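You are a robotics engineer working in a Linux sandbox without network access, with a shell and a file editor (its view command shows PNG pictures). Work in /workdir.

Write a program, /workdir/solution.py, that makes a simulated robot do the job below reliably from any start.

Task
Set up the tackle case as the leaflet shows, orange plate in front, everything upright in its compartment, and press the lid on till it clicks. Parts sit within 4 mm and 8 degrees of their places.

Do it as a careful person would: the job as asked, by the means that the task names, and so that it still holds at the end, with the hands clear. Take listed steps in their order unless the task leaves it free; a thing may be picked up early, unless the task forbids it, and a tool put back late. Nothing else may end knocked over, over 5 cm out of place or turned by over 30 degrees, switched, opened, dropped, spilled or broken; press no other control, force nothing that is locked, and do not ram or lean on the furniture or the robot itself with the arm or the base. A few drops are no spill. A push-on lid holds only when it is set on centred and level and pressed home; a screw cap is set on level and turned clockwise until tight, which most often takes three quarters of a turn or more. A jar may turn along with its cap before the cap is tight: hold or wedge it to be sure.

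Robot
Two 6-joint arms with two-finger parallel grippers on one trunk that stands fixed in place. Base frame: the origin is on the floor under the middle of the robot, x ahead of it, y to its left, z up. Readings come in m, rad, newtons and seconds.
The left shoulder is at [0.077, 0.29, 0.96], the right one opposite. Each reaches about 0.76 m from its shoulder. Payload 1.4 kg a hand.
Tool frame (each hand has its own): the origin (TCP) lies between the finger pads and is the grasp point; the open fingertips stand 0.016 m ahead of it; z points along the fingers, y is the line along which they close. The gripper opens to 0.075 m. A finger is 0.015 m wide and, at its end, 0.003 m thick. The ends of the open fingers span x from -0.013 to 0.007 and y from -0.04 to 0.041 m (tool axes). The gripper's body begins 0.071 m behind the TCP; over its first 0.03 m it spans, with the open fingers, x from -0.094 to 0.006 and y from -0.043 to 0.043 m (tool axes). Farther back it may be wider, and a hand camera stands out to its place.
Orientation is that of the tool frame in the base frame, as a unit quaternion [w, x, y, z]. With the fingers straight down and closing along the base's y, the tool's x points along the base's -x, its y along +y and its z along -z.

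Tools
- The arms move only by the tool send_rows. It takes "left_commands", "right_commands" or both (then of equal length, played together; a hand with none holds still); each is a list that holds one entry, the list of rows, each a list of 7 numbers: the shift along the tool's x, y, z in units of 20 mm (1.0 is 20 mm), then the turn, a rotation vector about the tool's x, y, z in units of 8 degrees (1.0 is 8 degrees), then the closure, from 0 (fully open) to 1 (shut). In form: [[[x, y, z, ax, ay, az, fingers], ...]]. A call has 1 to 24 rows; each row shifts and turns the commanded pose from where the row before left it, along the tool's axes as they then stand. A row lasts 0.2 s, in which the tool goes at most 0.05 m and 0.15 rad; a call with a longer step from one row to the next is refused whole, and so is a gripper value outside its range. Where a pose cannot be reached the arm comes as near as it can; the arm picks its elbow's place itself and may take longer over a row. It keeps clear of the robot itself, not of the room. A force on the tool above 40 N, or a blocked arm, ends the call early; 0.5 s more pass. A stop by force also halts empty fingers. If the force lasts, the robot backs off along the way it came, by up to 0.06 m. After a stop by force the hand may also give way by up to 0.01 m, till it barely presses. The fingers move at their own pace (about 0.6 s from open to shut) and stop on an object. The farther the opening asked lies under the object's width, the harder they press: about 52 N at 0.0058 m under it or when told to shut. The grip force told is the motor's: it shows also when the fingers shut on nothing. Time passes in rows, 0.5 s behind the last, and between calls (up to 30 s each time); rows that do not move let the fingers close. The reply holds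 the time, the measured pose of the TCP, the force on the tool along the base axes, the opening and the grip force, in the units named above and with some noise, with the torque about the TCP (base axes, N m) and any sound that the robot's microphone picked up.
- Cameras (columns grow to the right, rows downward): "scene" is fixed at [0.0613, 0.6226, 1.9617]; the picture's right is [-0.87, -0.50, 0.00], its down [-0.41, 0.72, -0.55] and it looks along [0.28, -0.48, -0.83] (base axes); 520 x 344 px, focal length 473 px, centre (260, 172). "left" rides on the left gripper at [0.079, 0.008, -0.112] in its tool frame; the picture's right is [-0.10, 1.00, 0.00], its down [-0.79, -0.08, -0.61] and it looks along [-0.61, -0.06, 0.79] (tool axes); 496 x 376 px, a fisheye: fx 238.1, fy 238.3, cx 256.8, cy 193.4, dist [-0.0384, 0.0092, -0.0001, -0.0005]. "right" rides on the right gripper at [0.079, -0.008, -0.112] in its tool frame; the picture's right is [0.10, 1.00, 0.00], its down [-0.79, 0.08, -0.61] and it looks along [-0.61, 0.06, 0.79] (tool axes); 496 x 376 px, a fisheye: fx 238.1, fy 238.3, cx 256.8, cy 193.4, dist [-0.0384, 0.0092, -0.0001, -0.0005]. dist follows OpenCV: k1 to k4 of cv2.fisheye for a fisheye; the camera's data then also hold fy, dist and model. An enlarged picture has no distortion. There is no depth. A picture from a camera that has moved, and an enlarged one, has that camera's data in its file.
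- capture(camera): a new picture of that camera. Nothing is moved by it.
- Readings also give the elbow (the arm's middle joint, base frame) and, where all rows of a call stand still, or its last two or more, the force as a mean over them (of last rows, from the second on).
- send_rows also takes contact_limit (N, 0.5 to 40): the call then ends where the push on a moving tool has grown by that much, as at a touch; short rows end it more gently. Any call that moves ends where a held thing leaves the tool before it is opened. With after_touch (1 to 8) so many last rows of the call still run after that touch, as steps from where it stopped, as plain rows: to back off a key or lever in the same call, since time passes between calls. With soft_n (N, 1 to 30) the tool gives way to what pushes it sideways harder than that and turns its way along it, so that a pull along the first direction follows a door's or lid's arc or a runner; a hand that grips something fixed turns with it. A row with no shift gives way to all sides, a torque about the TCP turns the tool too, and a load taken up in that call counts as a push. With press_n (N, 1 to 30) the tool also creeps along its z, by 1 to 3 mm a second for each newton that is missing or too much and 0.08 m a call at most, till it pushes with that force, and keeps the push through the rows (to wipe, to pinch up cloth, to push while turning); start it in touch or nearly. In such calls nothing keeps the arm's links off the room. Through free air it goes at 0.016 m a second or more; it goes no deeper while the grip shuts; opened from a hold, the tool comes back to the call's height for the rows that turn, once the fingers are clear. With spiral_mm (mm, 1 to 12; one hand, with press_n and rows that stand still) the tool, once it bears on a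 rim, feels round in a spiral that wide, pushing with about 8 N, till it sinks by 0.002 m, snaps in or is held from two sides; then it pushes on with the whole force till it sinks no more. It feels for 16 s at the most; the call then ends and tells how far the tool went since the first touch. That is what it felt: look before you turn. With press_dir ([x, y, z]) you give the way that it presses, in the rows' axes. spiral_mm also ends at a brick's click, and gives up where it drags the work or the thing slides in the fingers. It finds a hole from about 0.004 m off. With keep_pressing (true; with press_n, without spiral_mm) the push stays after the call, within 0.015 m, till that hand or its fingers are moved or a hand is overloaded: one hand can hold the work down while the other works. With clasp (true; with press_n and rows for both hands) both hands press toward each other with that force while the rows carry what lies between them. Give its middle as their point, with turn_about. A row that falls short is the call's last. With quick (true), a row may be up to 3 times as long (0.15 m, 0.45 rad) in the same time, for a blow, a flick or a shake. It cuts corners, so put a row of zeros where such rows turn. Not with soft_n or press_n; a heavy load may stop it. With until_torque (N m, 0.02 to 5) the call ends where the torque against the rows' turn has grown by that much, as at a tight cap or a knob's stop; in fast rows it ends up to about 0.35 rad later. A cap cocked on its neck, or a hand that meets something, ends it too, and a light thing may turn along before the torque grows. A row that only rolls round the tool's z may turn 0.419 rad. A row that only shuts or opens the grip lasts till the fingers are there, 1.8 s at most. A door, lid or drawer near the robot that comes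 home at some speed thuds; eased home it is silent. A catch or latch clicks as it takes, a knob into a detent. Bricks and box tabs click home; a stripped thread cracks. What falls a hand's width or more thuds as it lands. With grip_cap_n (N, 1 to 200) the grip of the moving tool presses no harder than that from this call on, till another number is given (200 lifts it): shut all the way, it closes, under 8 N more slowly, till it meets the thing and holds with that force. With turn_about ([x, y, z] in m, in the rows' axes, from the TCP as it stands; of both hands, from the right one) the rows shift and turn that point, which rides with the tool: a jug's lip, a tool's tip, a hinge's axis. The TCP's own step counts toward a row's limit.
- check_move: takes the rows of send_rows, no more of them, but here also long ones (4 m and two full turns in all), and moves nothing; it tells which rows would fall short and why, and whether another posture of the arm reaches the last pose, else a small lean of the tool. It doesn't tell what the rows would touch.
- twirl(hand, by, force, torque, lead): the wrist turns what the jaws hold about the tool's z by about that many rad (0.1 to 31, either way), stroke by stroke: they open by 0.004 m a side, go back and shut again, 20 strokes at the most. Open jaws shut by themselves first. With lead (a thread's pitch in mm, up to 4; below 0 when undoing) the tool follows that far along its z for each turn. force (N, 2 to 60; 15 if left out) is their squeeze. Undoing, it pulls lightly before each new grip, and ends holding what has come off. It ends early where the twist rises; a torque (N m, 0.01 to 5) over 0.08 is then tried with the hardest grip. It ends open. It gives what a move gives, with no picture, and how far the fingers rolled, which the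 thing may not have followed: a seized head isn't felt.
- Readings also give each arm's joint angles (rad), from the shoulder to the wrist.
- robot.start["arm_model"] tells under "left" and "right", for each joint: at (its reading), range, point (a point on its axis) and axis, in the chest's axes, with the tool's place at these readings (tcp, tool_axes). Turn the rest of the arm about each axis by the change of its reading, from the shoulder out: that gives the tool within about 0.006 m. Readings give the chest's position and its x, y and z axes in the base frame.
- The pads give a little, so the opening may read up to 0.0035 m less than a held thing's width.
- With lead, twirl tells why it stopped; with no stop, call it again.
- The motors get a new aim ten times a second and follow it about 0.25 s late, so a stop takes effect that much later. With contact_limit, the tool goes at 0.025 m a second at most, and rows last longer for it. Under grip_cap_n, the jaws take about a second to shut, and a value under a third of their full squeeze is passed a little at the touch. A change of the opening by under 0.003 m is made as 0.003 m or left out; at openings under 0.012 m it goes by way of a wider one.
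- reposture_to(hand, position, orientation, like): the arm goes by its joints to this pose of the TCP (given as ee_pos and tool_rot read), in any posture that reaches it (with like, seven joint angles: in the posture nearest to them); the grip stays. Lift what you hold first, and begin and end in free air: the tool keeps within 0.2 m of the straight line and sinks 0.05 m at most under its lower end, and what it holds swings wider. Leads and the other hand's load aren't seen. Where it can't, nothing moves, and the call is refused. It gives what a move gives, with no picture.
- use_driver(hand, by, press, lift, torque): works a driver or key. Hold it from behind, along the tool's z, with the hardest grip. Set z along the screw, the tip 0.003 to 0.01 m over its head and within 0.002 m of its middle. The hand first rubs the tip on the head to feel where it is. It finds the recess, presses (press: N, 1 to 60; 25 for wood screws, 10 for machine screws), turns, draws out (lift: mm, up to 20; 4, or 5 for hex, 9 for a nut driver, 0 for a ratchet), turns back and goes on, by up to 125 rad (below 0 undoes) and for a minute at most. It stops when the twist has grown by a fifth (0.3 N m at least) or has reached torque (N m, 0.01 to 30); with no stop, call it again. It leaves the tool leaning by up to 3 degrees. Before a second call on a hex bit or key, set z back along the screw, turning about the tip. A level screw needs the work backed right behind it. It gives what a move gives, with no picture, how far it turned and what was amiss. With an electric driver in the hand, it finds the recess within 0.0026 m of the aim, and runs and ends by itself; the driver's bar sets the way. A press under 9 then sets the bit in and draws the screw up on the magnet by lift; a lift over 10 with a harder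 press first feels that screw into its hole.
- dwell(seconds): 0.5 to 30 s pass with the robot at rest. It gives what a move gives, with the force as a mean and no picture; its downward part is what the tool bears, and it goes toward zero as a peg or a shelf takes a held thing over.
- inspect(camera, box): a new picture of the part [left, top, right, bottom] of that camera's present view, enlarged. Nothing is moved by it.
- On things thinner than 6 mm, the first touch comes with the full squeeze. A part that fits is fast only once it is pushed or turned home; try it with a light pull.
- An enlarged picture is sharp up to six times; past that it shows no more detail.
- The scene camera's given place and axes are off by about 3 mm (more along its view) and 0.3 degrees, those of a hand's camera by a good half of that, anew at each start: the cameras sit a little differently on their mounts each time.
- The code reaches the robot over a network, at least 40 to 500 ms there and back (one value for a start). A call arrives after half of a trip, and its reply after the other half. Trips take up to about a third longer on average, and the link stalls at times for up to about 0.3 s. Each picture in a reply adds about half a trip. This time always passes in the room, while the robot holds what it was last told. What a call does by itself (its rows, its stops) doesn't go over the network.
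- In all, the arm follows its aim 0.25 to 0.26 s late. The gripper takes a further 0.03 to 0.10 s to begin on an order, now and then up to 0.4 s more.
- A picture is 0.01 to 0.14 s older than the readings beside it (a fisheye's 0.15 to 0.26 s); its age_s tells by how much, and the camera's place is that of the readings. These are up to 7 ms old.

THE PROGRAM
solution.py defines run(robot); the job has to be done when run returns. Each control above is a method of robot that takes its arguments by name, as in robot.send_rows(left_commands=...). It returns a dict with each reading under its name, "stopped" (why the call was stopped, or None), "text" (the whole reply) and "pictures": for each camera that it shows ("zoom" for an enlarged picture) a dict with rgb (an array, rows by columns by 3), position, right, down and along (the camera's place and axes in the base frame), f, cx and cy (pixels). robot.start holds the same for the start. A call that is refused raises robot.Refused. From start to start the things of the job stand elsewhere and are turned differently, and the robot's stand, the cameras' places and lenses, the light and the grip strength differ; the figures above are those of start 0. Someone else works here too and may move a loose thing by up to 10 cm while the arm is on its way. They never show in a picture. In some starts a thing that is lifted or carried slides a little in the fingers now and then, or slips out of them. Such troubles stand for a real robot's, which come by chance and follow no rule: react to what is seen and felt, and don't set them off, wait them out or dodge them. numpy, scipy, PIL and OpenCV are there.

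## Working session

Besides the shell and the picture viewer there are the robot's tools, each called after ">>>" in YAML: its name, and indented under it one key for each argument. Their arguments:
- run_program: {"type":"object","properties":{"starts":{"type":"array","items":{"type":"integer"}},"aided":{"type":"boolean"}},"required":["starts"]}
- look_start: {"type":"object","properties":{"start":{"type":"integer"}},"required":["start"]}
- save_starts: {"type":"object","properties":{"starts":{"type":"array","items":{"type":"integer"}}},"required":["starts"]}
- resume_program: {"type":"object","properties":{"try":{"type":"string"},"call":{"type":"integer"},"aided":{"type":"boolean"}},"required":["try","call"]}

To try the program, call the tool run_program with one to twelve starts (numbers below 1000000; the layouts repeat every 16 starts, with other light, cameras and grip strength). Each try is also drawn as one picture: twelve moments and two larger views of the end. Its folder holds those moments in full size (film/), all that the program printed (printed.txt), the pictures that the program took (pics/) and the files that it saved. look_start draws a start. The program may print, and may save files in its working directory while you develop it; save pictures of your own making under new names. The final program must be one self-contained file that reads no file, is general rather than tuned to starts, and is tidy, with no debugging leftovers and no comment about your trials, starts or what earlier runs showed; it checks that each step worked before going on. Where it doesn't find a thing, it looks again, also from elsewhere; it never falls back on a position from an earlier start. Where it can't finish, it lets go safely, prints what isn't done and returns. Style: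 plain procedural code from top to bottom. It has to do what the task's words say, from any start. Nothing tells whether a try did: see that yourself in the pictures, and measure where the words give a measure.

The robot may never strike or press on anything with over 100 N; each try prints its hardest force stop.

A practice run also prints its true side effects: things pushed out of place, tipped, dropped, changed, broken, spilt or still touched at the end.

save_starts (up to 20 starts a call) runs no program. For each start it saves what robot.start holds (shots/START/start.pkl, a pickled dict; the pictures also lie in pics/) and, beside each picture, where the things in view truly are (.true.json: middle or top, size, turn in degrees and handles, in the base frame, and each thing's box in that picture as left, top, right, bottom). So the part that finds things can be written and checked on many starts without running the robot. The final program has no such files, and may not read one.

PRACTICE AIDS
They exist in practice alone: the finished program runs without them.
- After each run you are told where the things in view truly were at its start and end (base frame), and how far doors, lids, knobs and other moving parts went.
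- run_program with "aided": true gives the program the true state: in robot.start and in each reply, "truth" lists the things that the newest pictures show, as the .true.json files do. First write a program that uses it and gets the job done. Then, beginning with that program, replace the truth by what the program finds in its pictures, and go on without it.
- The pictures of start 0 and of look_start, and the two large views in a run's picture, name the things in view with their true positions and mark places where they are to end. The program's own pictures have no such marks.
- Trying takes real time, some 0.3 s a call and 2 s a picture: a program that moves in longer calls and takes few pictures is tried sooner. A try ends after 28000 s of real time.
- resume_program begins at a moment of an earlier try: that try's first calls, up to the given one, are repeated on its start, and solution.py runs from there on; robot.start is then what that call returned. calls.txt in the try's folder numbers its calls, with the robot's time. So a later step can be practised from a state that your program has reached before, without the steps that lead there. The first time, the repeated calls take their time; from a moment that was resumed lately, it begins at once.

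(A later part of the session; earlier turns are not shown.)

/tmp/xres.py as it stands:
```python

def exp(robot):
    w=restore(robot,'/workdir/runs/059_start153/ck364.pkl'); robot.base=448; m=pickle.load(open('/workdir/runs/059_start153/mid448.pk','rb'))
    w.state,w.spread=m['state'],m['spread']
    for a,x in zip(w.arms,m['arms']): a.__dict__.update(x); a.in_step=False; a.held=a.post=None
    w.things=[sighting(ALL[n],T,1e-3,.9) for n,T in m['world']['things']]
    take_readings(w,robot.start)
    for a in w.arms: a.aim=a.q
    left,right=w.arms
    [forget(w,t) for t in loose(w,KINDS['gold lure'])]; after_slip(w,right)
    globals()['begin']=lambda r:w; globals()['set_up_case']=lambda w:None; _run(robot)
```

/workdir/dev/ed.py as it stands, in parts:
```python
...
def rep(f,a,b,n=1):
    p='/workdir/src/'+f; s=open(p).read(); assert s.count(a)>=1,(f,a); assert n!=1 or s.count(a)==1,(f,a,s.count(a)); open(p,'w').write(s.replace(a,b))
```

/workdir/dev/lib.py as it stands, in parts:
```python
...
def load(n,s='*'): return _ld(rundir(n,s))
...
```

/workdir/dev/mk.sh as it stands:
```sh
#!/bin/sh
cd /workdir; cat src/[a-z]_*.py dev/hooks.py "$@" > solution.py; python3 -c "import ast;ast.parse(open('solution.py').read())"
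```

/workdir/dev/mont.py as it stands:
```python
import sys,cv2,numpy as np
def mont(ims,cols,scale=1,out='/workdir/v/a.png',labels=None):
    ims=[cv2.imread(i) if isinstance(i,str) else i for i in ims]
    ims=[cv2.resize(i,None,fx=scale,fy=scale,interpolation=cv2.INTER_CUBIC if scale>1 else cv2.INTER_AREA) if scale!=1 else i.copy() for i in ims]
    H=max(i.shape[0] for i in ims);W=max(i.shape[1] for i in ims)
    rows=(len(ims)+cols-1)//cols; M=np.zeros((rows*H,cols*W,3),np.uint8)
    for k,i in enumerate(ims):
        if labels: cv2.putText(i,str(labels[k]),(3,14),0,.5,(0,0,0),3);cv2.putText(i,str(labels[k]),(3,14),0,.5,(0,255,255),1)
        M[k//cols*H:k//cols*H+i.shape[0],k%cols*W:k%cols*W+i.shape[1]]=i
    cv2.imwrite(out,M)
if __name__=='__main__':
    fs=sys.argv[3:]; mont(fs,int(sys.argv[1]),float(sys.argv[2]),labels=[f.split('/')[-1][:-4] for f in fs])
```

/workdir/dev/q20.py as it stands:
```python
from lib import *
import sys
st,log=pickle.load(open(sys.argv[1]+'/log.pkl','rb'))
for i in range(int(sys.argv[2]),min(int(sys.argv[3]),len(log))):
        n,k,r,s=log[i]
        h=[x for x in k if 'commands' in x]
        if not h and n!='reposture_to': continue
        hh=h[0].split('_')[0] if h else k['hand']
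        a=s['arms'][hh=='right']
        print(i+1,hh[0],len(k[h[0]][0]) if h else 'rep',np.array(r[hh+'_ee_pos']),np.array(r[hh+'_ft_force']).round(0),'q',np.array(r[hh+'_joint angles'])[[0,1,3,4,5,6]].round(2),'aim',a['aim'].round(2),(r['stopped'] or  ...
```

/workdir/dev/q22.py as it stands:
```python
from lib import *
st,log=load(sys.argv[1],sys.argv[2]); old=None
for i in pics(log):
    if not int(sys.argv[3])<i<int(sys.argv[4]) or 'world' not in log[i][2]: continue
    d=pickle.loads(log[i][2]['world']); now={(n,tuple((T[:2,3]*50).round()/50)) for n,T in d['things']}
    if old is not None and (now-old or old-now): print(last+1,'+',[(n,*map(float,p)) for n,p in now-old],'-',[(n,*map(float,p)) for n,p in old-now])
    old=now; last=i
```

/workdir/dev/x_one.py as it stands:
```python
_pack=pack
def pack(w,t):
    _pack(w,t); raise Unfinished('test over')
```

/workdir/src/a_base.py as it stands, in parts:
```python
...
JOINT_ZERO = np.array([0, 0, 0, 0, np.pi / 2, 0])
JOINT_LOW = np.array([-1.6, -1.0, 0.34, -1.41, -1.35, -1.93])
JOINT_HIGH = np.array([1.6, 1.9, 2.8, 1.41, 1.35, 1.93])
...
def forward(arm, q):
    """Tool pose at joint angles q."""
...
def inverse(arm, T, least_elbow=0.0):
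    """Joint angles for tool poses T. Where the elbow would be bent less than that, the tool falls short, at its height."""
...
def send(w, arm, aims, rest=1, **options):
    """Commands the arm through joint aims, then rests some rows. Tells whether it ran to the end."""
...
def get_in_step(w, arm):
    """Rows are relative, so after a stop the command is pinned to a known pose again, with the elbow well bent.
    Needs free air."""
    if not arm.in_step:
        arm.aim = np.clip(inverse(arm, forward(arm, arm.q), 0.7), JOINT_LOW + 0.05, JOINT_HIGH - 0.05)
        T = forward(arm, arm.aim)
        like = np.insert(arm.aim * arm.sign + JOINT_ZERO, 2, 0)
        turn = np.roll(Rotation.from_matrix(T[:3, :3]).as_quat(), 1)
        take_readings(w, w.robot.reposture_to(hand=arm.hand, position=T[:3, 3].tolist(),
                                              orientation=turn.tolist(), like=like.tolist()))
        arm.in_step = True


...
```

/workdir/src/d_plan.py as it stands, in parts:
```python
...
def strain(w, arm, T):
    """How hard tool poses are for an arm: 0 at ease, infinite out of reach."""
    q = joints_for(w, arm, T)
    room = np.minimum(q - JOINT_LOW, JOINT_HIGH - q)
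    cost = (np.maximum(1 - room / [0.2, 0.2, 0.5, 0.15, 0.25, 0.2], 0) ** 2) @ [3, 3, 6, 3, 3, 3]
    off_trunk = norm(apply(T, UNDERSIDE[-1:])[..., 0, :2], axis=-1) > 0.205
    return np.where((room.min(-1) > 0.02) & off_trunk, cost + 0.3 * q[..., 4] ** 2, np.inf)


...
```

```bash
cd /workdir/dev; cat ../runs/063_start153/notes.txt | cut -c1-130 | grep -v " up " | head -80; python3 q22.py 63 153 20 283 | cut -c1-200 | head -20
```

```text
0 SLIP [0.544 0.005 0.081]
13 CK 461
17 closer [('gold lure', np.float64(0.98))]
17 pack gold lure None
21 measure 0.09 0.71 0.51
24 measure 0.19 0.54 0.36
27 aside gold lure [0.529 0.004] None
27 aside gold lure by its waist [0.533 0.025] ('left', array([0.42 , 0.507]), np.float64(4.4))
33 measure 0.89 0.58 0.87
36 measure 0.84 0.22 0.43
39 sunk [-3.3  2.9 -2.5 -9.9  2.   7.9]
63 closer [('gold lure', np.float64(0.98))]
63 pack gold lure None
67 measure 0.07 0.57 0.62
70 measure 0.16 0.66 0.37
73 aside gold lure [0.53  0.003] None
73 aside gold lure by its waist [0.535 0.024] ('left', array([0.42 , 0.477]), np.float64(5.1))
78 measure 0.95 0.81 0.93
81 measure 0.86 0.46 0.9
84 sunk [-2.   1.1 -1.6 -0.  -2.   1.8]
85 width 0.0129
85 STOP stopped in row 6 (left hand): the held thing left the tool; the commanded pose is now the measured one
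86 SLIP [0.536 0.031 0.071]
101 closer [('gold lure', np.float64(0.99))]
101 pack gold lure None
105 measure 0.99 0.54 0.94
105 in place gold lure [ 8.  -5.1 -0.1 -0.   0.  62.7] None
108 measure 1 0.44 0.94
108 in place gold lure [ 8.1 -4.8 -0.6 -0.   0.  65.5] None
111 aside gold lure [0.535 0.007] ('left', array([0.39 , 0.537]), np.float64(8.0))
117 measure 0.82 0.61 0.88
120 measure 0 0.16 0
123 sunk [-5.3 -1.3 -4.  -1.2 -4.5  6.2]
131 closer [('gold lure', np.float64(0.98))]
131 pack gold lure None
135 measure 0.99 0.51 0.93
135 in place gold lure [ 8.1 -5.1 -0.2 -0.   0.  63.4] None
138 measure 0.98 0.44 0.97
138 in place gold lure [ 8.2 -4.8 -0.6  0.   0.  65.9] None
141 aside gold lure [0.535 0.006] ('left', array([0.42 , 0.507]), np.float64(8.9))
146 measure 0.79 0.59 0.88
149 measure 0.68 0.21 0
152 sunk [-2.8 -1.8 -3.   2.9  0.2 -3.7]
153 width 0.0207
159 measure 0.87 0.52 0.49
159 grip [ 0.9 -0.2 -3.  -0.3  0.  -9.9]
165 laid [-0.9 -0.6  1.1 -0.5  6.5 -2.9]
174 closer [('gold lure', np.float64(0.96))]
174 pack gold lure ('left', array([0.42 , 0.507]), np.float64(4.4), 35)
178 measure 1 0.83 0.97
181 measure 1 0.79 0.95
184 sunk [ 1.4 -1.   0.3  5.2  7.1 -0.3]
185 width 0.0204
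191 measure 0.98 0.55 0.93
191 grip [ -0.5  -0.5   0.8  -2.8  -1.5 -12. ]
197 laid [ 2.2 -1.2  4.7 -6.3 -9.   0.1]
201 laid [  2.2  -1.3   5.4  -7.5 -10.1  -0.2]
205 laid [ 1.8 -0.9  4.1 -4.1 -6.1  0.4]
209 laid [ 1.4 -1.   4.5 -3.9 -2.   0.7]
216 measure 0.98 0.88 0.97
216 in place gold lure [ 4.   3.9 -0.8 -0.  -0.   1.3] None
219 measure 0.96 0.7 0.97
219 in place gold lure [ 3.9  3.8 -0.6 -0.  -0.  -0. ] None
227 closer [('gold lure', np.float64(0.99))]
227 pack gold lure ('right', array([0.544, 0.01 ]), np.float64(7.1), 35)
238 measure 0.91 0.7 0.92
241 measure 0.93 0.51 0.86
244 sunk [-4.8 -4.7 -3.1  5.8 -7.2 -4. ]
244 pack gold lure ('right', array([0.544, 0.012]), np.float64(6.9), 35)
249 measure 0.93 0.72 0.91
252 measure 0.93 0.54 0.82
255 sunk [-3.1 -2.8 -1.7  6.9 -6.8 -6.1]
256 width 0.0204
261 measure 0.67 0.42 0.91
261 grip [ -1.   -0.6  -0.3  -0.5   0.6 -50.7]
267 laid [ 1.9  1.4  1.8  3.9 -3.6  6.2]
271 laid [ 1.   0.8  3.1  4.5 -6.   6.8]
281 measure 0.94 0.74 0.95
281 in place gold lure [ 0.9 -0.7 -0.5 -0.  -0.  67.9] None
281 CK 729
27 + [('gold lure by its waist', 0.54, 0.02)] - [('gold lure', 0.52, 0.0)]
36 + [] - [('gold lure by its waist', 0.54, 0.02)]
59 + [('gold lure', 0.52, 0.0)] - []
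61 + [] - [('gold lure', 0.52, 0.0)]
62 + [('gold lure', 0.54, 0.0)] - []
73 + [('gold lure by its waist', 0.54, 0.02)] - [('gold lure', 0.54, 0.0)]
81 + [] - [('gold lure by its waist', 0.54, 0.02)]
91 + [('gold lure', 0.54, 0.0)] - []
99 + [] - [('gold lure', 0.54, 0.0)]
100 + [('gold lure', 0.54, 0.0)] - []
120 + [] - [('gold lure', 0.54, 0.0)]
126 + [('gold lure', 0.54, 0.0)] - []
129 + [] - [('gold lure', 0.54, 0.0)]
130 + [('gold lure', 0.54, 0.0)] - []
149 + [] - [('gold lure', 0.54, 0.0)]
159 + [('gold lure', 0.42, 0.5)] - []
172 + [] - [('gold lure', 0.42, 0.5)]
173 + [('gold lure', 0.42, 0.5)] - []
181 + [] - [('gold lure', 0.42, 0.5)]
222 + [('gold lure', 0.54, 0.02)] - []
```

```bash
cd /workdir; for d in runs/047* runs/056* runs/059*; do awk -v d=$(basename $d) '/ stand /{st=$0} / pack .*lure \(/{p=$3" "$5" lean "$NF; f=1} / grip /{g=$0} / laid /{l=$0} /in place .* lure/{if(f){print substr(d,10),p,"|",l,"|",$0}; f=0}' $d/notes.txt; done | sed 's/[0-9]* laid//; s/[0-9]* in place [a-z]* lure//; s/  */ /g' | cut -c1-150
```

```text
100 gold ('left', lean 15) | [0.6 0.1 1.3 0.8 1.5 0.4] | [ 0.271 -0.562 -0.536 -0. -0. 0.41 ] [-0.4 -0.2 0.5 0. ]
100 teal ('left', lean 30) | [ 0.5 -0.1 2.7 -8.4 -1.6 -4.6] | [ 0.4 -0.2 -0.8 -0. -0. -1.2] [0.2 0.3 0.5 0. ]
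119 gold ('left', lean 10) | [ 0.2 -0.2 0.2 2. 1. 3. ] | [1.7 1. 0.2 0. 0. 4. ] [1.5 1.2 0.2 0. ]
119 teal ('left', lean 30) | [-0.4 -0.5 1.5 -1.7 -2.3 -1.5] | [ 1.2 -0.4 -0.2 0. -0. 0.9] [ 0.5 -0.2 0.2 0. ]
130 gold ('left', lean 15) | [ 0.2 -0.1 -0.3 1.3 -2.6 0.1] | [ 1.4 0.1 -0.1 0. 0. -6.9] [1.1 0.2 0.3 0. ]
130 teal ('left', lean 20) | [ 0. 0.6 0.3 5. -2.9 1. ] | [ 0.666 0.125 -0.984 -0. -0. -0.132] [ 0.3 0. 0.1 180. ]
131 gold ('left', lean 20) | [-0.1 0.1 -0.2 -0.8 3.8 -0.9] | [-1.1 -0.8 -1.1 -0. -0. -0.1] [-0.2 -1.4 -0.2 0. ]
131 teal ('right', lean 10) | [-1. -0.7 0.1 -2. 2.4 -2.2] | [ 0.1 -0.1 -0.2 0. -0. -7.4] [-0.2 -0.5 -0.2 0. ]
132 gold ('left', lean 15) | [ 1. -0.5 1.4 -2.2 -6.3 -4.3] | [ 0.5 0.3 -0.4 -0. -0. -11.6] [ 0.5 -0.2 -0.6 0. ]
132 teal ('left', lean 30) | [ 0.2 -0.1 -0.6 0.6 -1.7 1.6] | [ 0.3 1.5 -0.5 -0. -0. 1.1] [0.1 0.2 0.4 0. ]
133 gold ('left', lean 15) | [-0.9 0.3 0.4 -0.2 3.9 -0.8] | [ 0.8 -1.2 -0. -0. 0. 1.8] [ 0.3 -0.8 -0.1 0. ]
133 teal ('right', lean 30) | [-0.1 0.9 0.7 -1.6 -2.8 1.3] | [-2.2 0.1 -0.4 0. -0. 2.6] [-1.7 -0.1 -0.1 0. ]
134 gold ('left', lean 30) | [ 0.3 0.1 0.7 -4.8 -3.2 -1.9] | [-0.091 -0.619 -0.748 0. 0. 0.691] [ 0. -1. -0.3 0. ]
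135 gold ('left', lean 10) | [-0.1 0.2 1.6 3.9 1.4 -1. ] | [ 1.1 -1. -0.2 0. 0. -0.9] [ 0.9 -1.2 -0.4 0. ]
135 teal ('left', lean 30) | [ 0.3 -0.5 1.4 -2.3 -0.4 -2.2] | [ 1.9 -0.1 -0.5 -0. -0. 3.6] [ 2. -0.9 -0.4 0. ]
136 gold ('left', lean 15) | [-1.1 0.2 1.5 3.6 4.4 -0.5] | [ 0.5 -1.3 0.1 0. 0. -8. ] [ 0.6 -0.6 -1. 0. ]
136 teal ('left', lean 30) | [ 1. -0.4 1.3 -3. -6.3 -2.5] | [ 1.2 0.8 -1. -0. -0. -17.6] [ 1.5 0.7 -1.2 0. ]
137 gold ('left', lean 15) | [ 0.6 -0.3 3.3 -6. -2.9 -1.8] | [ 1.4 2. 0.2 0. 0. -85.6] [ 1.2 2.1 -4.8 0. ]
137 teal ('left', lean 30) | [ 0.7 -0.4 1.3 -5.5 -2.9 3.1] | [ 1.8 1.1 -0.8 -0. -0. 5.1] [2.4 0.4 0.2 0. ]
138 gold ('left', lean 10) | [-0.5 0.2 0.1 -0.5 5.3 2.2] | [ 0.7 -0.8 0.2 0. 0. -1.5] [ 1.1 -0.7 -0.1 0. ]
138 teal ('left', lean 30) | [-0.2 0.3 0.7 3.8 2.3 -0.5] | [ 1.2 -0.5 -0.7 -0. -0. -1.8] [ 2.1 -0.5 -0.1 0. ]
139 gold ('left', lean 15) | [ 0.1 -0.3 0.5 2. 1.7 -2.8] | [ 1.3 0.3 -0.4 -0. -0. -6.9] [ 1.6 -0.1 -0.6 0. ]
140 gold ('right', lean 20) | [ 0.6 0.8 2.1 3.8 -0.7 5.7] | [ 2.6 0.3 -0.2 0. 0. -24.1] [ 2.3 0.6 -1. 0. ]
140 teal ('right', lean 20) | [ 0.8 0.1 1.3 -2.7 0.2 2.3] | [ 0.9 0.6 -0.4 -0. -0. -5.5] [1.1 0. 0. 0. ]
141 gold ('left', lean 15) | [ 0.7 -0.8 0.7 -2.6 -1.9 0.7] | [ 2.4 1. -0.3 -0. -0. -11.5] [ 3. 0.4 -0.2 0. ]
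141 teal ('left', lean 30) | [ 0.4 -0.3 0.5 -1.5 -2.5 5.2] | [ 1.5 0. -0.7 -0. -0. 6.5] [ 2. -0.6 0.8 0. ]
142 gold ('left', lean 10) | [-0.7 0.5 0.4 1.5 2.6 -1.1] | [ 2.6 -1.9 -0.2 -0. -0. -17.3] [ 2.5 -2.7 0. 0. ]
142 gold ('left', lean 15) | [-1.3 0.1 -0.4 2.6 3.9 -1.7] | [ 0.3 -0.6 -0.2 -0. -0. -9.4] [ 0.5 -0.7 0. 0. ]
142 teal ('left', lean 25) | [-0.1 0.1 1.6 0. 4. 0.2] | [ 0.6 0.8 -0.6 -0. -0. 2.9] [0.5 0.7 0. 0. ]
143 gold ('left', lean 15) | [-0.9 0.2 1.3 0.5 6.5 4.8] | [-0.3 -1.3 -0.2 0. -0. 2.7] [-0.5 -1.4 0. 0. ]
143 teal ('right', lean 10) | [ 0.7 0.2 2.3 3.2 -6. 1.6] | [-0.7 1.3 -0.2 0. -0. -5. ] [-0.5 1.2 0. 0. ]
144 gold ('left', lean 15) | [-0. -0.1 1.8 -2.9 -1.8 -1.7] | [ 0.5 -1.2 -0.1 0. 0. 13. ] [ 0.2 -1.2 0.6 0. ]
144 teal ('right', lean 15) | [ 0.9 0.7 1.9 1.6 -7.3 1.6] | [-1. 2. -0.4 0. -0. 23.6] [-0.9 2.2 1.6 0. ]
145 gold ('left', lean 0) | [-0.3 0.2 1.1 0.6 1.4 -2.3] | [ 0.3 -1.6 -0.3 -0. -0. -16.7] [-0. -2. -0.4 0. ]
145 teal ('left', lean 30) | [-0.7 -0.1 -0.3 -1.2 3.6 -2.4] | [ 0.962 -0.029 -0.6 0. -0. 0.48 ] [ 1. 0. -0.4 0. ]
146 gold ('left', lean 15) | [ 0.3 -0.2 0.6 -0.9 -1. -6.1] | [ 0.8 -0.9 0.3 0. 0. -14.1] None
146 teal ('left', lean 35) | [-0.9 0.6 0.5 4.3 7.1 1.2] | [ 1.2 -0.9 -0.7 -0. -0. 11.8] None
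147 gold ('left', lean 20) | [-0. 0.2 -0.5 -2.3 -1.4 3.3] | [ 0.728 -0.829 -0.955 0. -0. -0.476] None
147 teal ('right', lean 15) | [ 0.5 0.2 2.5 0.4 -6.7 -1.6] | [ 0.8 0. -0.3 -0. -0. -3.8] None
148 gold ('left', lean 15) | [-0.7 -0. 0.8 -0.1 5.6 0.9] | [ 1.7 -0.9 -0.4 0. -0. -2.8] None
148 teal ('left', lean 30) | [-0.1 -0. 0.7 -1. -1.7 1.2] | [ 2. 0. -0.6 -0. -0. 3.7] None
149 gold ('left', lean 10) | [-0.5 0.1 1.4 6. 4.1 -2.3] | [ 0.8 -2.4 -0.2 -0. -0. -18.7] None
149 teal ('right', lean 35) | [ 1. 0.2 0.6 -0.7 -6.9 1.8] | [-0.9 1.9 -0.9 0. -0. -2.3] None
150 gold ('left', lean 30) | [-1. 0.1 1.2 -1.4 3.2 -2.7] | [ 1.2 -1.7 -0.2 -0. -0. -1.3] None
150 teal ('right', lean 15) | [ 0.8 0.4 1.7 -1.2 -3.1 -2.9] | [ 0.1 2.1 -0.3 0. -0. -51.5] None
152 gold ('left', lean 0) | [-0.5 -0.7 1.1 -7.6 4. 0.7] | [ 1.1 -1.5 -0. 0. 0. -0.5] None
152 teal ('left', lean 30) | [ 0.8 -0.6 2.1 -3. -4.2 2.2] | [ 0. 0.2 -0.7 0. -0. 7.1] None
153 gold ('left', lean 35) | [ 0.9 -0.1 2.6 1.5 -0.8 -1. ] | [ 3.7 2.2 -0.4 -0. -0. -6.4] None
```

```bash
cd /workdir/dev; python3 mid.py 59 151 477 "pass" dev/x_one.py
```

```text
(no output)
```

>>> resume_program:
  try: "runs/059_start151"
  call: 477

```text
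start 151: the program ran to its end; ended at 972 s after 13 calls; force stops 0; side effects: none; picture: runs/064_start151/film.png
truly, at the start (base frame, m): tackle case middle [0.662, 0.055, 0.761], turned -91.0 degrees; divider middle [0.492, -0.081, 0.766], turned -93.0 degrees; divider middle [0.49, -0.117, 0.766], turned -93.0 degrees; divider middle [0.488, -0.153, 0.766], turned -93.0 degrees; divider middle [0.486, -0.189, 0.766], turned -93.0 degrees; divider middle [0.484, -0.225, 0.766], turned -93.0 degrees; divider middle [0.482, -0.26, 0.766], turned -93.0 degrees; gold jigging lure middle [0.649, 0.415, 0.748], turned -112.0 degrees; teal jigging lure middle [0.491, 0.403, 0.748], turned -75.0 degrees; green bait pot middle [0.468, 0.246, 0.752], turned -30.0 degrees; blue line spool middle [0.644, 0.301, 0.749], turned -180.0 degrees; blue line spool middle [0.474, 0.18, 0.749], turned 92.0 degrees; black bait pot middle [0.426, 0.101, 0.752], turned -119.0 degrees; red bobber middle [0.531, 0.048, 0.757], turned -87.0 degrees; yellow bobber middle [0.473, 0.021, 0.757], turned 137.0 degrees; pink depth weight middle [0.757, 0.36, 0.755], turned -11.0 degrees
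truly, at the end (base frame, m): tackle case middle [0.479, 0.098, 0.761], turned -90.0 degrees; divider middle [0.542, 0.098, 0.762], turned -90.0 degrees; divider middle [0.48, 0.166, 0.762], turned -90.0 degrees; divider middle [0.42, 0.167, 0.762], turned -90.0 degrees; divider middle [0.481, 0.029, 0.762], turned -90.0 degrees; divider middle [0.419, 0.029, 0.762], turned -90.0 degrees; divider middle [0.419, 0.098, 0.762], turned -90.0 degrees; gold jigging lure middle [0.643, 0.419, 0.748], turned -122.0 degrees; teal jigging lure middle [0.491, 0.403, 0.748], turned -75.0 degrees; green bait pot middle [0.451, 0.653, 0.752], turned 15.0 degrees; blue line spool middle [0.644, 0.301, 0.749], turned -180.0 degrees; blue line spool middle [0.452, 0.535, 0.749], turned 137.0 degrees; black bait pot middle [0.453, -0.366, 0.752], turned 179.0 degrees; red bobber middle [0.423, 0.356, 0.757], turned -71.0 degrees; yellow bobber middle [0.42, 0.295, 0.757], turned 151.0 degrees; pink depth weight middle [0.757, 0.36, 0.755], turned -11.0 degrees
Stopped: the left arm is blocked. Not in place: gold lure, teal lure, green pot, spool, spool, black pot, red bobber, yellow bobber, pink weight, purple weight, lid
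```

```bash
cd /workdir/dev; python3 q20.py ../runs/064_start151 0 12; grep -c STOP ../runs/064_start151/notes.txt
```

```text
1 l rep [0.642 0.409 0.84 ] [ 1. -0.  1.] q [-0.11  1.46  0.02  1.22  2.01  0.68] aim [ 0.11  1.13  0.7   0.84 -0.44 -0.67]  
2 l 15 [0.652 0.409 0.843] [ 2. -0.  2.] q [-0.1   1.47  0.02  1.17  2.04  0.67] aim [ 0.09  1.07  0.91  0.59 -0.49 -0.62]  
3 l rep [0.645 0.409 0.841] [ 1.  1. -0.] q [-0.1   1.47  0.02  1.2   2.04  0.68] aim [ 0.1   1.13  0.7   0.83 -0.47 -0.67]  
4 l 23 [0.654 0.409 0.84 ] [3. 0. 2.] q [-0.09  1.48  0.02  1.16  2.06  0.66] aim [ 0.09  1.07  0.91  0.59 -0.49 -0.62]  
5 l rep [0.647 0.408 0.838] [ 1. -1. -0.] q [-0.09  1.48  0.02  1.19  2.06  0.67] aim [ 0.09  1.14  0.7   0.81 -0.49 -0.66]  
6 l 21 [0.651 0.411 0.839] [ 1. -0.  1.] q [-0.1   1.48  0.02  1.17  2.05  0.66] aim [ 0.1   1.07  0.91  0.59 -0.47 -0.62]  
7 l rep [0.644 0.41  0.837] [ 0.  1. -1.] q [-0.1   1.48  0.02  1.2   2.05  0.67] aim [ 0.1   1.14  0.7   0.83 -0.48 -0.66]  
8 l 20 [0.646 0.409 0.838] [-0. -0.  0.] q [-0.1   1.48  0.02  1.19  2.05  0.67] aim [ 0.1   1.07  0.91  0.59 -0.47 -0.62]  
9 l rep [0.639 0.408 0.836] [-1.  0. -0.] q [-0.1   1.48  0.02  1.22  2.05  0.67] aim [ 0.1   1.14  0.7   0.85 -0.48 -0.67]  
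10 l 15 [0.552 0.465 0.903] [0. 0. 1.] q [-0.28  1.31  0.03  1.55  1.72  0.06] aim [ 0.45 -0.06  1.86  1.12  0.05  0.31] stopped in r 
11 l rep [0.547 0.463 0.905] [-2. -0. -2.] q [-0.28  1.28  0.07  1.55  1.72  0.06] aim [ 0.28  0.97  0.7   1.21 -0.15 -0.06]  
12 l 21 [0.37  0.434 0.961] [ 1.  0. -1.] q [-0.38  0.2   1.66  1.05  1.58 -0.19] aim [ 0.45 -0.06  1.86  1.12  0.05  0.31]  
1
```

```bash
cd /workdir/dev; python3 - <<'E'
from lib import *
st,log=load(64,151)
for i in (0,9,10): print(log[i][1] if i!=9 else '', '\n', '\n'.join(l for l in log[i][2]['text'].split('\n') if not l.startswith(('right','chest','left_f','left_g'))))
print(st['arm_model']['left']['range'])
E
```

```text
{'hand': 'left', 'position': [0.6384489294891725, 0.4085568005122655, 0.8416008427283119], 'orientation': [0.27706855906297273, -0.4080946521629562, 0.8582075282598012, 0.1420267823087125], 'like': [-0.10600526627957384, 1.130114293195009, 0.0, 0.7000000000000004, 0.8435881580641416, 2.014432779976546, 0.6743515646418631]} 
 time: 931.5
left_ee_pos: [0.6424, 0.4092, 0.84]
left_tool_rot: [0.263, -0.41, 0.861, 0.145]
left_joint angles: [-0.108, 1.464, 0.0, 0.023, 1.216, 2.012, 0.681]
left_elbow: [0.3409, 0.33, 0.988]
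 
 time: 960.2
left_ee_pos: [0.552, 0.4646, 0.9033]
left_tool_rot: [0.121, -0.176, 0.973, 0.089]
left_joint angles: [-0.279, 1.306, 0.0, 0.028, 1.546, 1.723, 0.059]
left_elbow: [0.324, 0.376, 1.0291]
left joints allow a turn about the tool's z of: [0.0, 0.0]
stops so far: 1
stopped in row 15 (left hand): the arm was blocked; the commanded pose is now the measured one
{'hand': 'left', 'position': [0.5407564906627802, 0.46138147256905665, 0.9032690363784649], 'orientation': [0.12113124298443285, -0.17596398488670412, 0.9728523829973882, 0.08900639804048421], 'like': [-0.2789290956587426, 0.968598741307054, 0.0, 0.6999999999999995, 1.2111546172183523, 1.7225810819696123, 0.05892651444467173]} 
 time: 961.7
left_ee_pos: [0.547, 0.463, 0.9048]
left_tool_rot: [0.11, -0.175, 0.974, 0.088]
left_joint angles: [-0.279, 1.281, 0.0, 0.073, 1.55, 1.723, 0.059]
left_elbow: [0.3219, 0.375, 1.036]
stops so far: 1
[[-2.58309, 3.01942], [-1.53589, 2.05949], [0.0, 0.0], [0.03491, 3.05433], [-1.53589, 1.53589], [0.03491, 3.10669], [-2.05949, 2.05949]]
```

```bash
cd /workdir/dev; cat > /tmp/e13.py <<'E'
import sys; sys.path.insert(0,'/workdir/dev')
from ed import *
A,B,C,D,E='a_base.py','b_cam.py','c_things.py','d_plan.py','e_work.py'
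rep(A,'''    """Rows are relative, so after a stop the command is pinned to a known pose again, with the elbow well bent.
    Needs free air."""
    if not arm.in_step:
        arm.aim = np.clip(inverse(arm, forward(arm, arm.q), 0.7), JOINT_LOW + 0.05, JOINT_HIGH - 0.05)
''','''    """Rows are relative, so after a stop the command is pinned to a known pose again. An elbow that has
    stretched, or snapped through, is bent well. Needs free air."""
    if not arm.in_step:
        q = inverse(arm, forward(arm, arm.q), 1.2) if arm.q[2] < JOINT_LOW[2] + 0.05 else arm.q
        arm.aim = np.clip(q, JOINT_LOW + 0.05, JOINT_HIGH - 0.05)
''')
E
python3 /tmp/e13.py; python3 mid.py 59 151 477 "pass" dev/x_one.py
```

```text
(no output)
```

>>> resume_program:
  try: "runs/059_start151"
  call: 477

```text
start 151: the program ran to its end; ended at 978 s after 15 calls; force stops 0; side effects: none; picture: runs/065_start151/film.png
truly, at the start (base frame, m): tackle case middle [0.662, 0.055, 0.761], turned -91.0 degrees; divider middle [0.492, -0.081, 0.766], turned -93.0 degrees; divider middle [0.49, -0.117, 0.766], turned -93.0 degrees; divider middle [0.488, -0.153, 0.766], turned -93.0 degrees; divider middle [0.486, -0.189, 0.766], turned -93.0 degrees; divider middle [0.484, -0.225, 0.766], turned -93.0 degrees; divider middle [0.482, -0.26, 0.766], turned -93.0 degrees; gold jigging lure middle [0.649, 0.415, 0.748], turned -112.0 degrees; teal jigging lure middle [0.491, 0.403, 0.748], turned -75.0 degrees; green bait pot middle [0.468, 0.246, 0.752], turned -30.0 degrees; blue line spool middle [0.644, 0.301, 0.749], turned -180.0 degrees; blue line spool middle [0.474, 0.18, 0.749], turned 92.0 degrees; black bait pot middle [0.426, 0.101, 0.752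], turned -119.0 degrees; red bobber middle [0.531, 0.048, 0.757], turned -87.0 degrees; yellow bobber middle [0.473, 0.021, 0.757], turned 137.0 degrees; pink depth weight middle [0.757, 0.36, 0.755], turned -11.0 degrees
truly, at the end (base frame, m): tackle case middle [0.479, 0.098, 0.761], turned -90.0 degrees; divider middle [0.542, 0.098, 0.762], turned -90.0 degrees; divider middle [0.48, 0.166, 0.762], turned -90.0 degrees; divider middle [0.42, 0.167, 0.762], turned -90.0 degrees; divider middle [0.481, 0.029, 0.762], turned -90.0 degrees; divider middle [0.419, 0.029, 0.762], turned -90.0 degrees; divider middle [0.419, 0.098, 0.762], turned -90.0 degrees; gold jigging lure middle [0.643, 0.419, 0.748], turned -122.0 degrees; teal jigging lure middle [0.491, 0.403, 0.748], turned -75.0 degrees; green bait pot middle [0.451, 0.653, 0.752], turned 15.0 degrees; blue line spool middle [0.644, 0.301, 0.749], turned -180.0 degrees; blue line spool middle [0.452, 0.535, 0.749], turned 137.0 degrees; black bait pot middle [0.453, -0.366, 0.752], turned 179.0 degrees; red bobber middle [0.423, 0.356, 0.757], turned -71.0 degrees; yellow bobber middle [0.42, 0.295, 0.757], turned 151.0 degrees; pink depth weight middle [0.757, 0.36, 0.755], turned -11.0 degrees
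Stopped: the left arm is blocked. Not in place: gold lure, teal lure, green pot, spool, spool, black pot, red bobber, yellow bobber, pink weight, purple weight, lid
```

```bash
cd /workdir/dev; python3 q20.py ../runs/065_start151 0 8; grep -c STOP ../runs/065_start151/notes.txt
```

```text
1 l rep [0.634 0.408 0.838] [1. 0. 1.] q [-0.11  1.46  0.02  1.25  2.01  0.69] aim [ 0.11  0.87  1.2   0.61 -0.44 -0.67]  
2 l 22 [0.653 0.409 0.839] [ 2. -0.  2.] q [-0.09  1.48  0.02  1.16  2.05  0.66] aim [ 0.09  1.07  0.91  0.59 -0.49 -0.62]  
3 l rep [0.643 0.408 0.836] [2. 1. 1.] q [-0.09  1.48  0.02  1.2   2.05  0.67] aim [ 0.09  0.88  1.2   0.58 -0.48 -0.66]  
4 l 15 [0.646 0.409 0.837] [1. 0. 0.] q [-0.09  1.48  0.02  1.19  2.05  0.66] aim [ 0.09  1.07  0.91  0.59 -0.47 -0.62]  
5 l rep [0.638 0.408 0.835] [ 1. -0. -1.] q [-0.09  1.48  0.02  1.23  2.05  0.68] aim [ 0.09  0.88  1.2   0.61 -0.48 -0.67]  
6 l 17 [0.643 0.409 0.836] [1. 0. 1.] q [-0.1   1.48  0.02  1.21  2.05  0.67] aim [ 0.09  1.07  0.91  0.59 -0.47 -0.62]  
7 l rep [0.631 0.407 0.834] [-0.  1. -2.] q [-0.09  1.48  0.02  1.26  2.05  0.68] aim [ 0.09  0.88  1.2   0.63 -0.48 -0.67]  
8 l 22 [0.635 0.408 0.835] [-0. -0.  0.] q [-0.1   1.48  0.02  1.24  2.05  0.67] aim [ 0.09  1.07  0.91  0.59 -0.47 -0.62]  
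2
```

```bash
cd /workdir/dev; cat > /tmp/e14.py <<'E'
import sys; sys.path.insert(0,'/workdir/dev')
from ed import *
A,B,C,D,E='a_base.py','b_cam.py','c_things.py','d_plan.py','e_work.py'
rep(A,'''    """Rows are relative, so after a stop the command is pinned to a known pose again. An elbow that has
    stretched, or snapped through, is bent well. Needs free air."""
    if not arm.in_step:
        q = inverse(arm, forward(arm, arm.q), 1.2) if arm.q[2] < JOINT_LOW[2] + 0.05 else arm.q
        arm.aim = np.clip(q, JOINT_LOW + 0.05, JOINT_HIGH - 0.05)
''','''    """Rows are relative, so after a stop the command is pinned to a known pose again. Needs free air.
    An elbow that has snapped through comes back when the arm rises with its wrist bent to the stop."""
    for _ in range(4):
        if arm.q[2] < arm.crook:
            send(w, arm, [np.r_[arm.q[0], 0.75, 0.9, JOINT_HIGH[3], arm.q[4:]]])
    if not arm.in_step:
        arm.aim = np.clip(arm.q, JOINT_LOW + 0.05, JOINT_HIGH - 0.05)
''')
rep(A,'-1.0, 0.34, -1.41','-1.0, 0.42, -1.41')
rep(D,'[0.2, 0.2, 0.5, 0.15, 0.25, 0.2]','[0.2, 0.2, 0.42, 0.15, 0.25, 0.2]')
E
python3 /tmp/e14.py; python3 mid.py 59 151 477 "pass" dev/x_one.py
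```

```text
(no output)
```

>>> resume_program:
  try: "runs/059_start151"
  call: 477

```text
start 151: the program ran to its end; ended at 1066 s after 71 calls; force stops 0; side effects: none; picture: runs/066_start151/film.png
truly, at the start (base frame, m): tackle case middle [0.662, 0.055, 0.761], turned -91.0 degrees; divider middle [0.492, -0.081, 0.766], turned -93.0 degrees; divider middle [0.49, -0.117, 0.766], turned -93.0 degrees; divider middle [0.488, -0.153, 0.766], turned -93.0 degrees; divider middle [0.486, -0.189, 0.766], turned -93.0 degrees; divider middle [0.484, -0.225, 0.766], turned -93.0 degrees; divider middle [0.482, -0.26, 0.766], turned -93.0 degrees; gold jigging lure middle [0.649, 0.415, 0.748], turned -112.0 degrees; teal jigging lure middle [0.491, 0.403, 0.748], turned -75.0 degrees; green bait pot middle [0.468, 0.246, 0.752], turned -30.0 degrees; blue line spool middle [0.644, 0.301, 0.749], turned -180.0 degrees; blue line spool middle [0.474, 0.18, 0.749], turned 92.0 degrees; black bait pot middle [0.426, 0.101, 0.752], turned -119.0 degrees; red bobber middle [0.531, 0.048, 0.757], turned -87.0 degrees; yellow bobber middle [0.473, 0.021, 0.757], turned 137.0 degrees; pink depth weight middle [0.757, 0.36, 0.755], turned -11.0 degrees
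truly, at the end (base frame, m): tackle case middle [0.479, 0.098, 0.761], turned -90.0 degrees; divider middle [0.542, 0.098, 0.762], turned -90.0 degrees; divider middle [0.48, 0.166, 0.762], turned -90.0 degrees; divider middle [0.42, 0.167, 0.762], turned -90.0 degrees; divider middle [0.481, 0.029, 0.762], turned -90.0 degrees; divider middle [0.419, 0.029, 0.762], turned -90.0 degrees; divider middle [0.419, 0.098, 0.762], turned -90.0 degrees; gold jigging lure middle [0.542, 0.166, 0.752], turned -90.0 degrees; teal jigging lure middle [0.491, 0.403, 0.748], turned -75.0 degrees; green bait pot middle [0.451, 0.653, 0.752], turned 15.0 degrees; blue line spool middle [0.644, 0.301, 0.749], turned -180.0 degrees; blue line spool middle [0.452, 0.535, 0.749], turned 137.0 degrees; black bait pot middle [0.453, -0.366, 0.752], turned 179.0 degrees; red bobber middle [0.423, 0.356, 0.757], turned -71.0 degrees; yellow bobber middle [0.42, 0.295, 0.757], turned 151.0 degrees; pink depth weight middle [0.757, 0.36, 0.755], turned -11.0 degrees
Stopped: test over. Not in place: teal lure, green pot, spool, spool, black pot, red bobber, yellow bobber, pink weight, purple weight, lid
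```

```bash
cd /workdir/dev; python3 q20.py ../runs/066_start151 0 8; grep -c STOP ../runs/066_start151/notes.txt
```

```text
1 l 23 [0.576 0.404 0.894] [-2. -0. -0.] q [-0.11  1.34  0.03  1.55  2.01  0.65] aim [ 0.11  0.75  0.9   1.41 -0.44 -0.67] stopped in r 
2 l 23 [0.486 0.394 0.952] [10.  0.  3.] q [-0.11  0.76  0.9   1.41  2.01  0.65] aim [ 0.11  0.75  0.9   1.41 -0.44 -0.65]  
3 l rep [0.495 0.394 0.952] [4. 1. 2.] q [-0.1   0.76  0.9   1.37  2.02  0.65] aim [ 0.11  0.76  0.9   1.36 -0.44 -0.65]  
4 l 13 [0.649 0.408 0.823] [-8. -1.  0.] q [-0.09  1.1   0.88  0.62  2.05  0.63] aim [ 0.09  1.1   0.89  0.59 -0.49 -0.62]  
5 l 2 [0.649 0.408 0.824] [ 1. -0.  0.] q [-0.09  1.09  0.88  0.61  2.05  0.63] aim [ 0.09  1.09  0.89  0.6  -0.48 -0.63]  
8 l 7 [0.641 0.411 0.79 ] [ 2. -0.  1.] q [-0.1   1.09  1.01  0.48  2.05  0.62] aim [ 0.1   1.1   1.03  0.47 -0.47 -0.61]  
1
```

```bash
cd /workdir; ls; ls dev; wc -l src/*
```

```text
dev
pics
runs
shots
solution.py
src
start0
v
a1.py
a2.py
a3.py
base.py
cam.py
d1.py
dry.py
ds.py
e2.py
e3.py
e4.py
e5.py
e6.py
ed.py
ev.py
f1.py
f2.py
f3.py
f4.py
f5.py
f6.py
f7.py
fin.py
final.py
fit1.py
fit2.py
fit3.py
fit4.py
fp.py
fq.py
fs.py
fs2.py
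g1.py
g2.py
g3.py
hooks.py
k1.py
k2.py
kin.pkl
kin.py
lag.npy
last.py
lay.py
lib.py
m0.py
m1.py
map.py
mid.py
mk.sh
mont.py
n.sh
p1.py
p2.py
p3.py
p4.py
poses0.pkl
q1.py
q10.py
q11.py
q12.py
q13.py
q14.py
q15.py
q16.py
q2.py
q20.py
q21.py
q22.py
q23.py
q24.py
q3.py
q4.py
q5.py
q6.py
q7.py
q8.py
q9.py
r1.py
repo.pkl
res.py
sh2.py
show.py
since.npy
sum.sh
t.py
t2.py
tm.py
x1.py
x2.py
x3.py
x4.py
x5.py
x6.py
x7.py
x8.py
x9.py
x_div.py
x_drag.py
x_drop.py
x_fake.py
x_forget.py
x_nofloor.py
x_one.py
x_topple.py
   382 src/a_base.py
   324 src/b_cam.py
   367 src/c_things.py
   382 src/d_plan.py
   818 src/e_work.py
  2273 total
```

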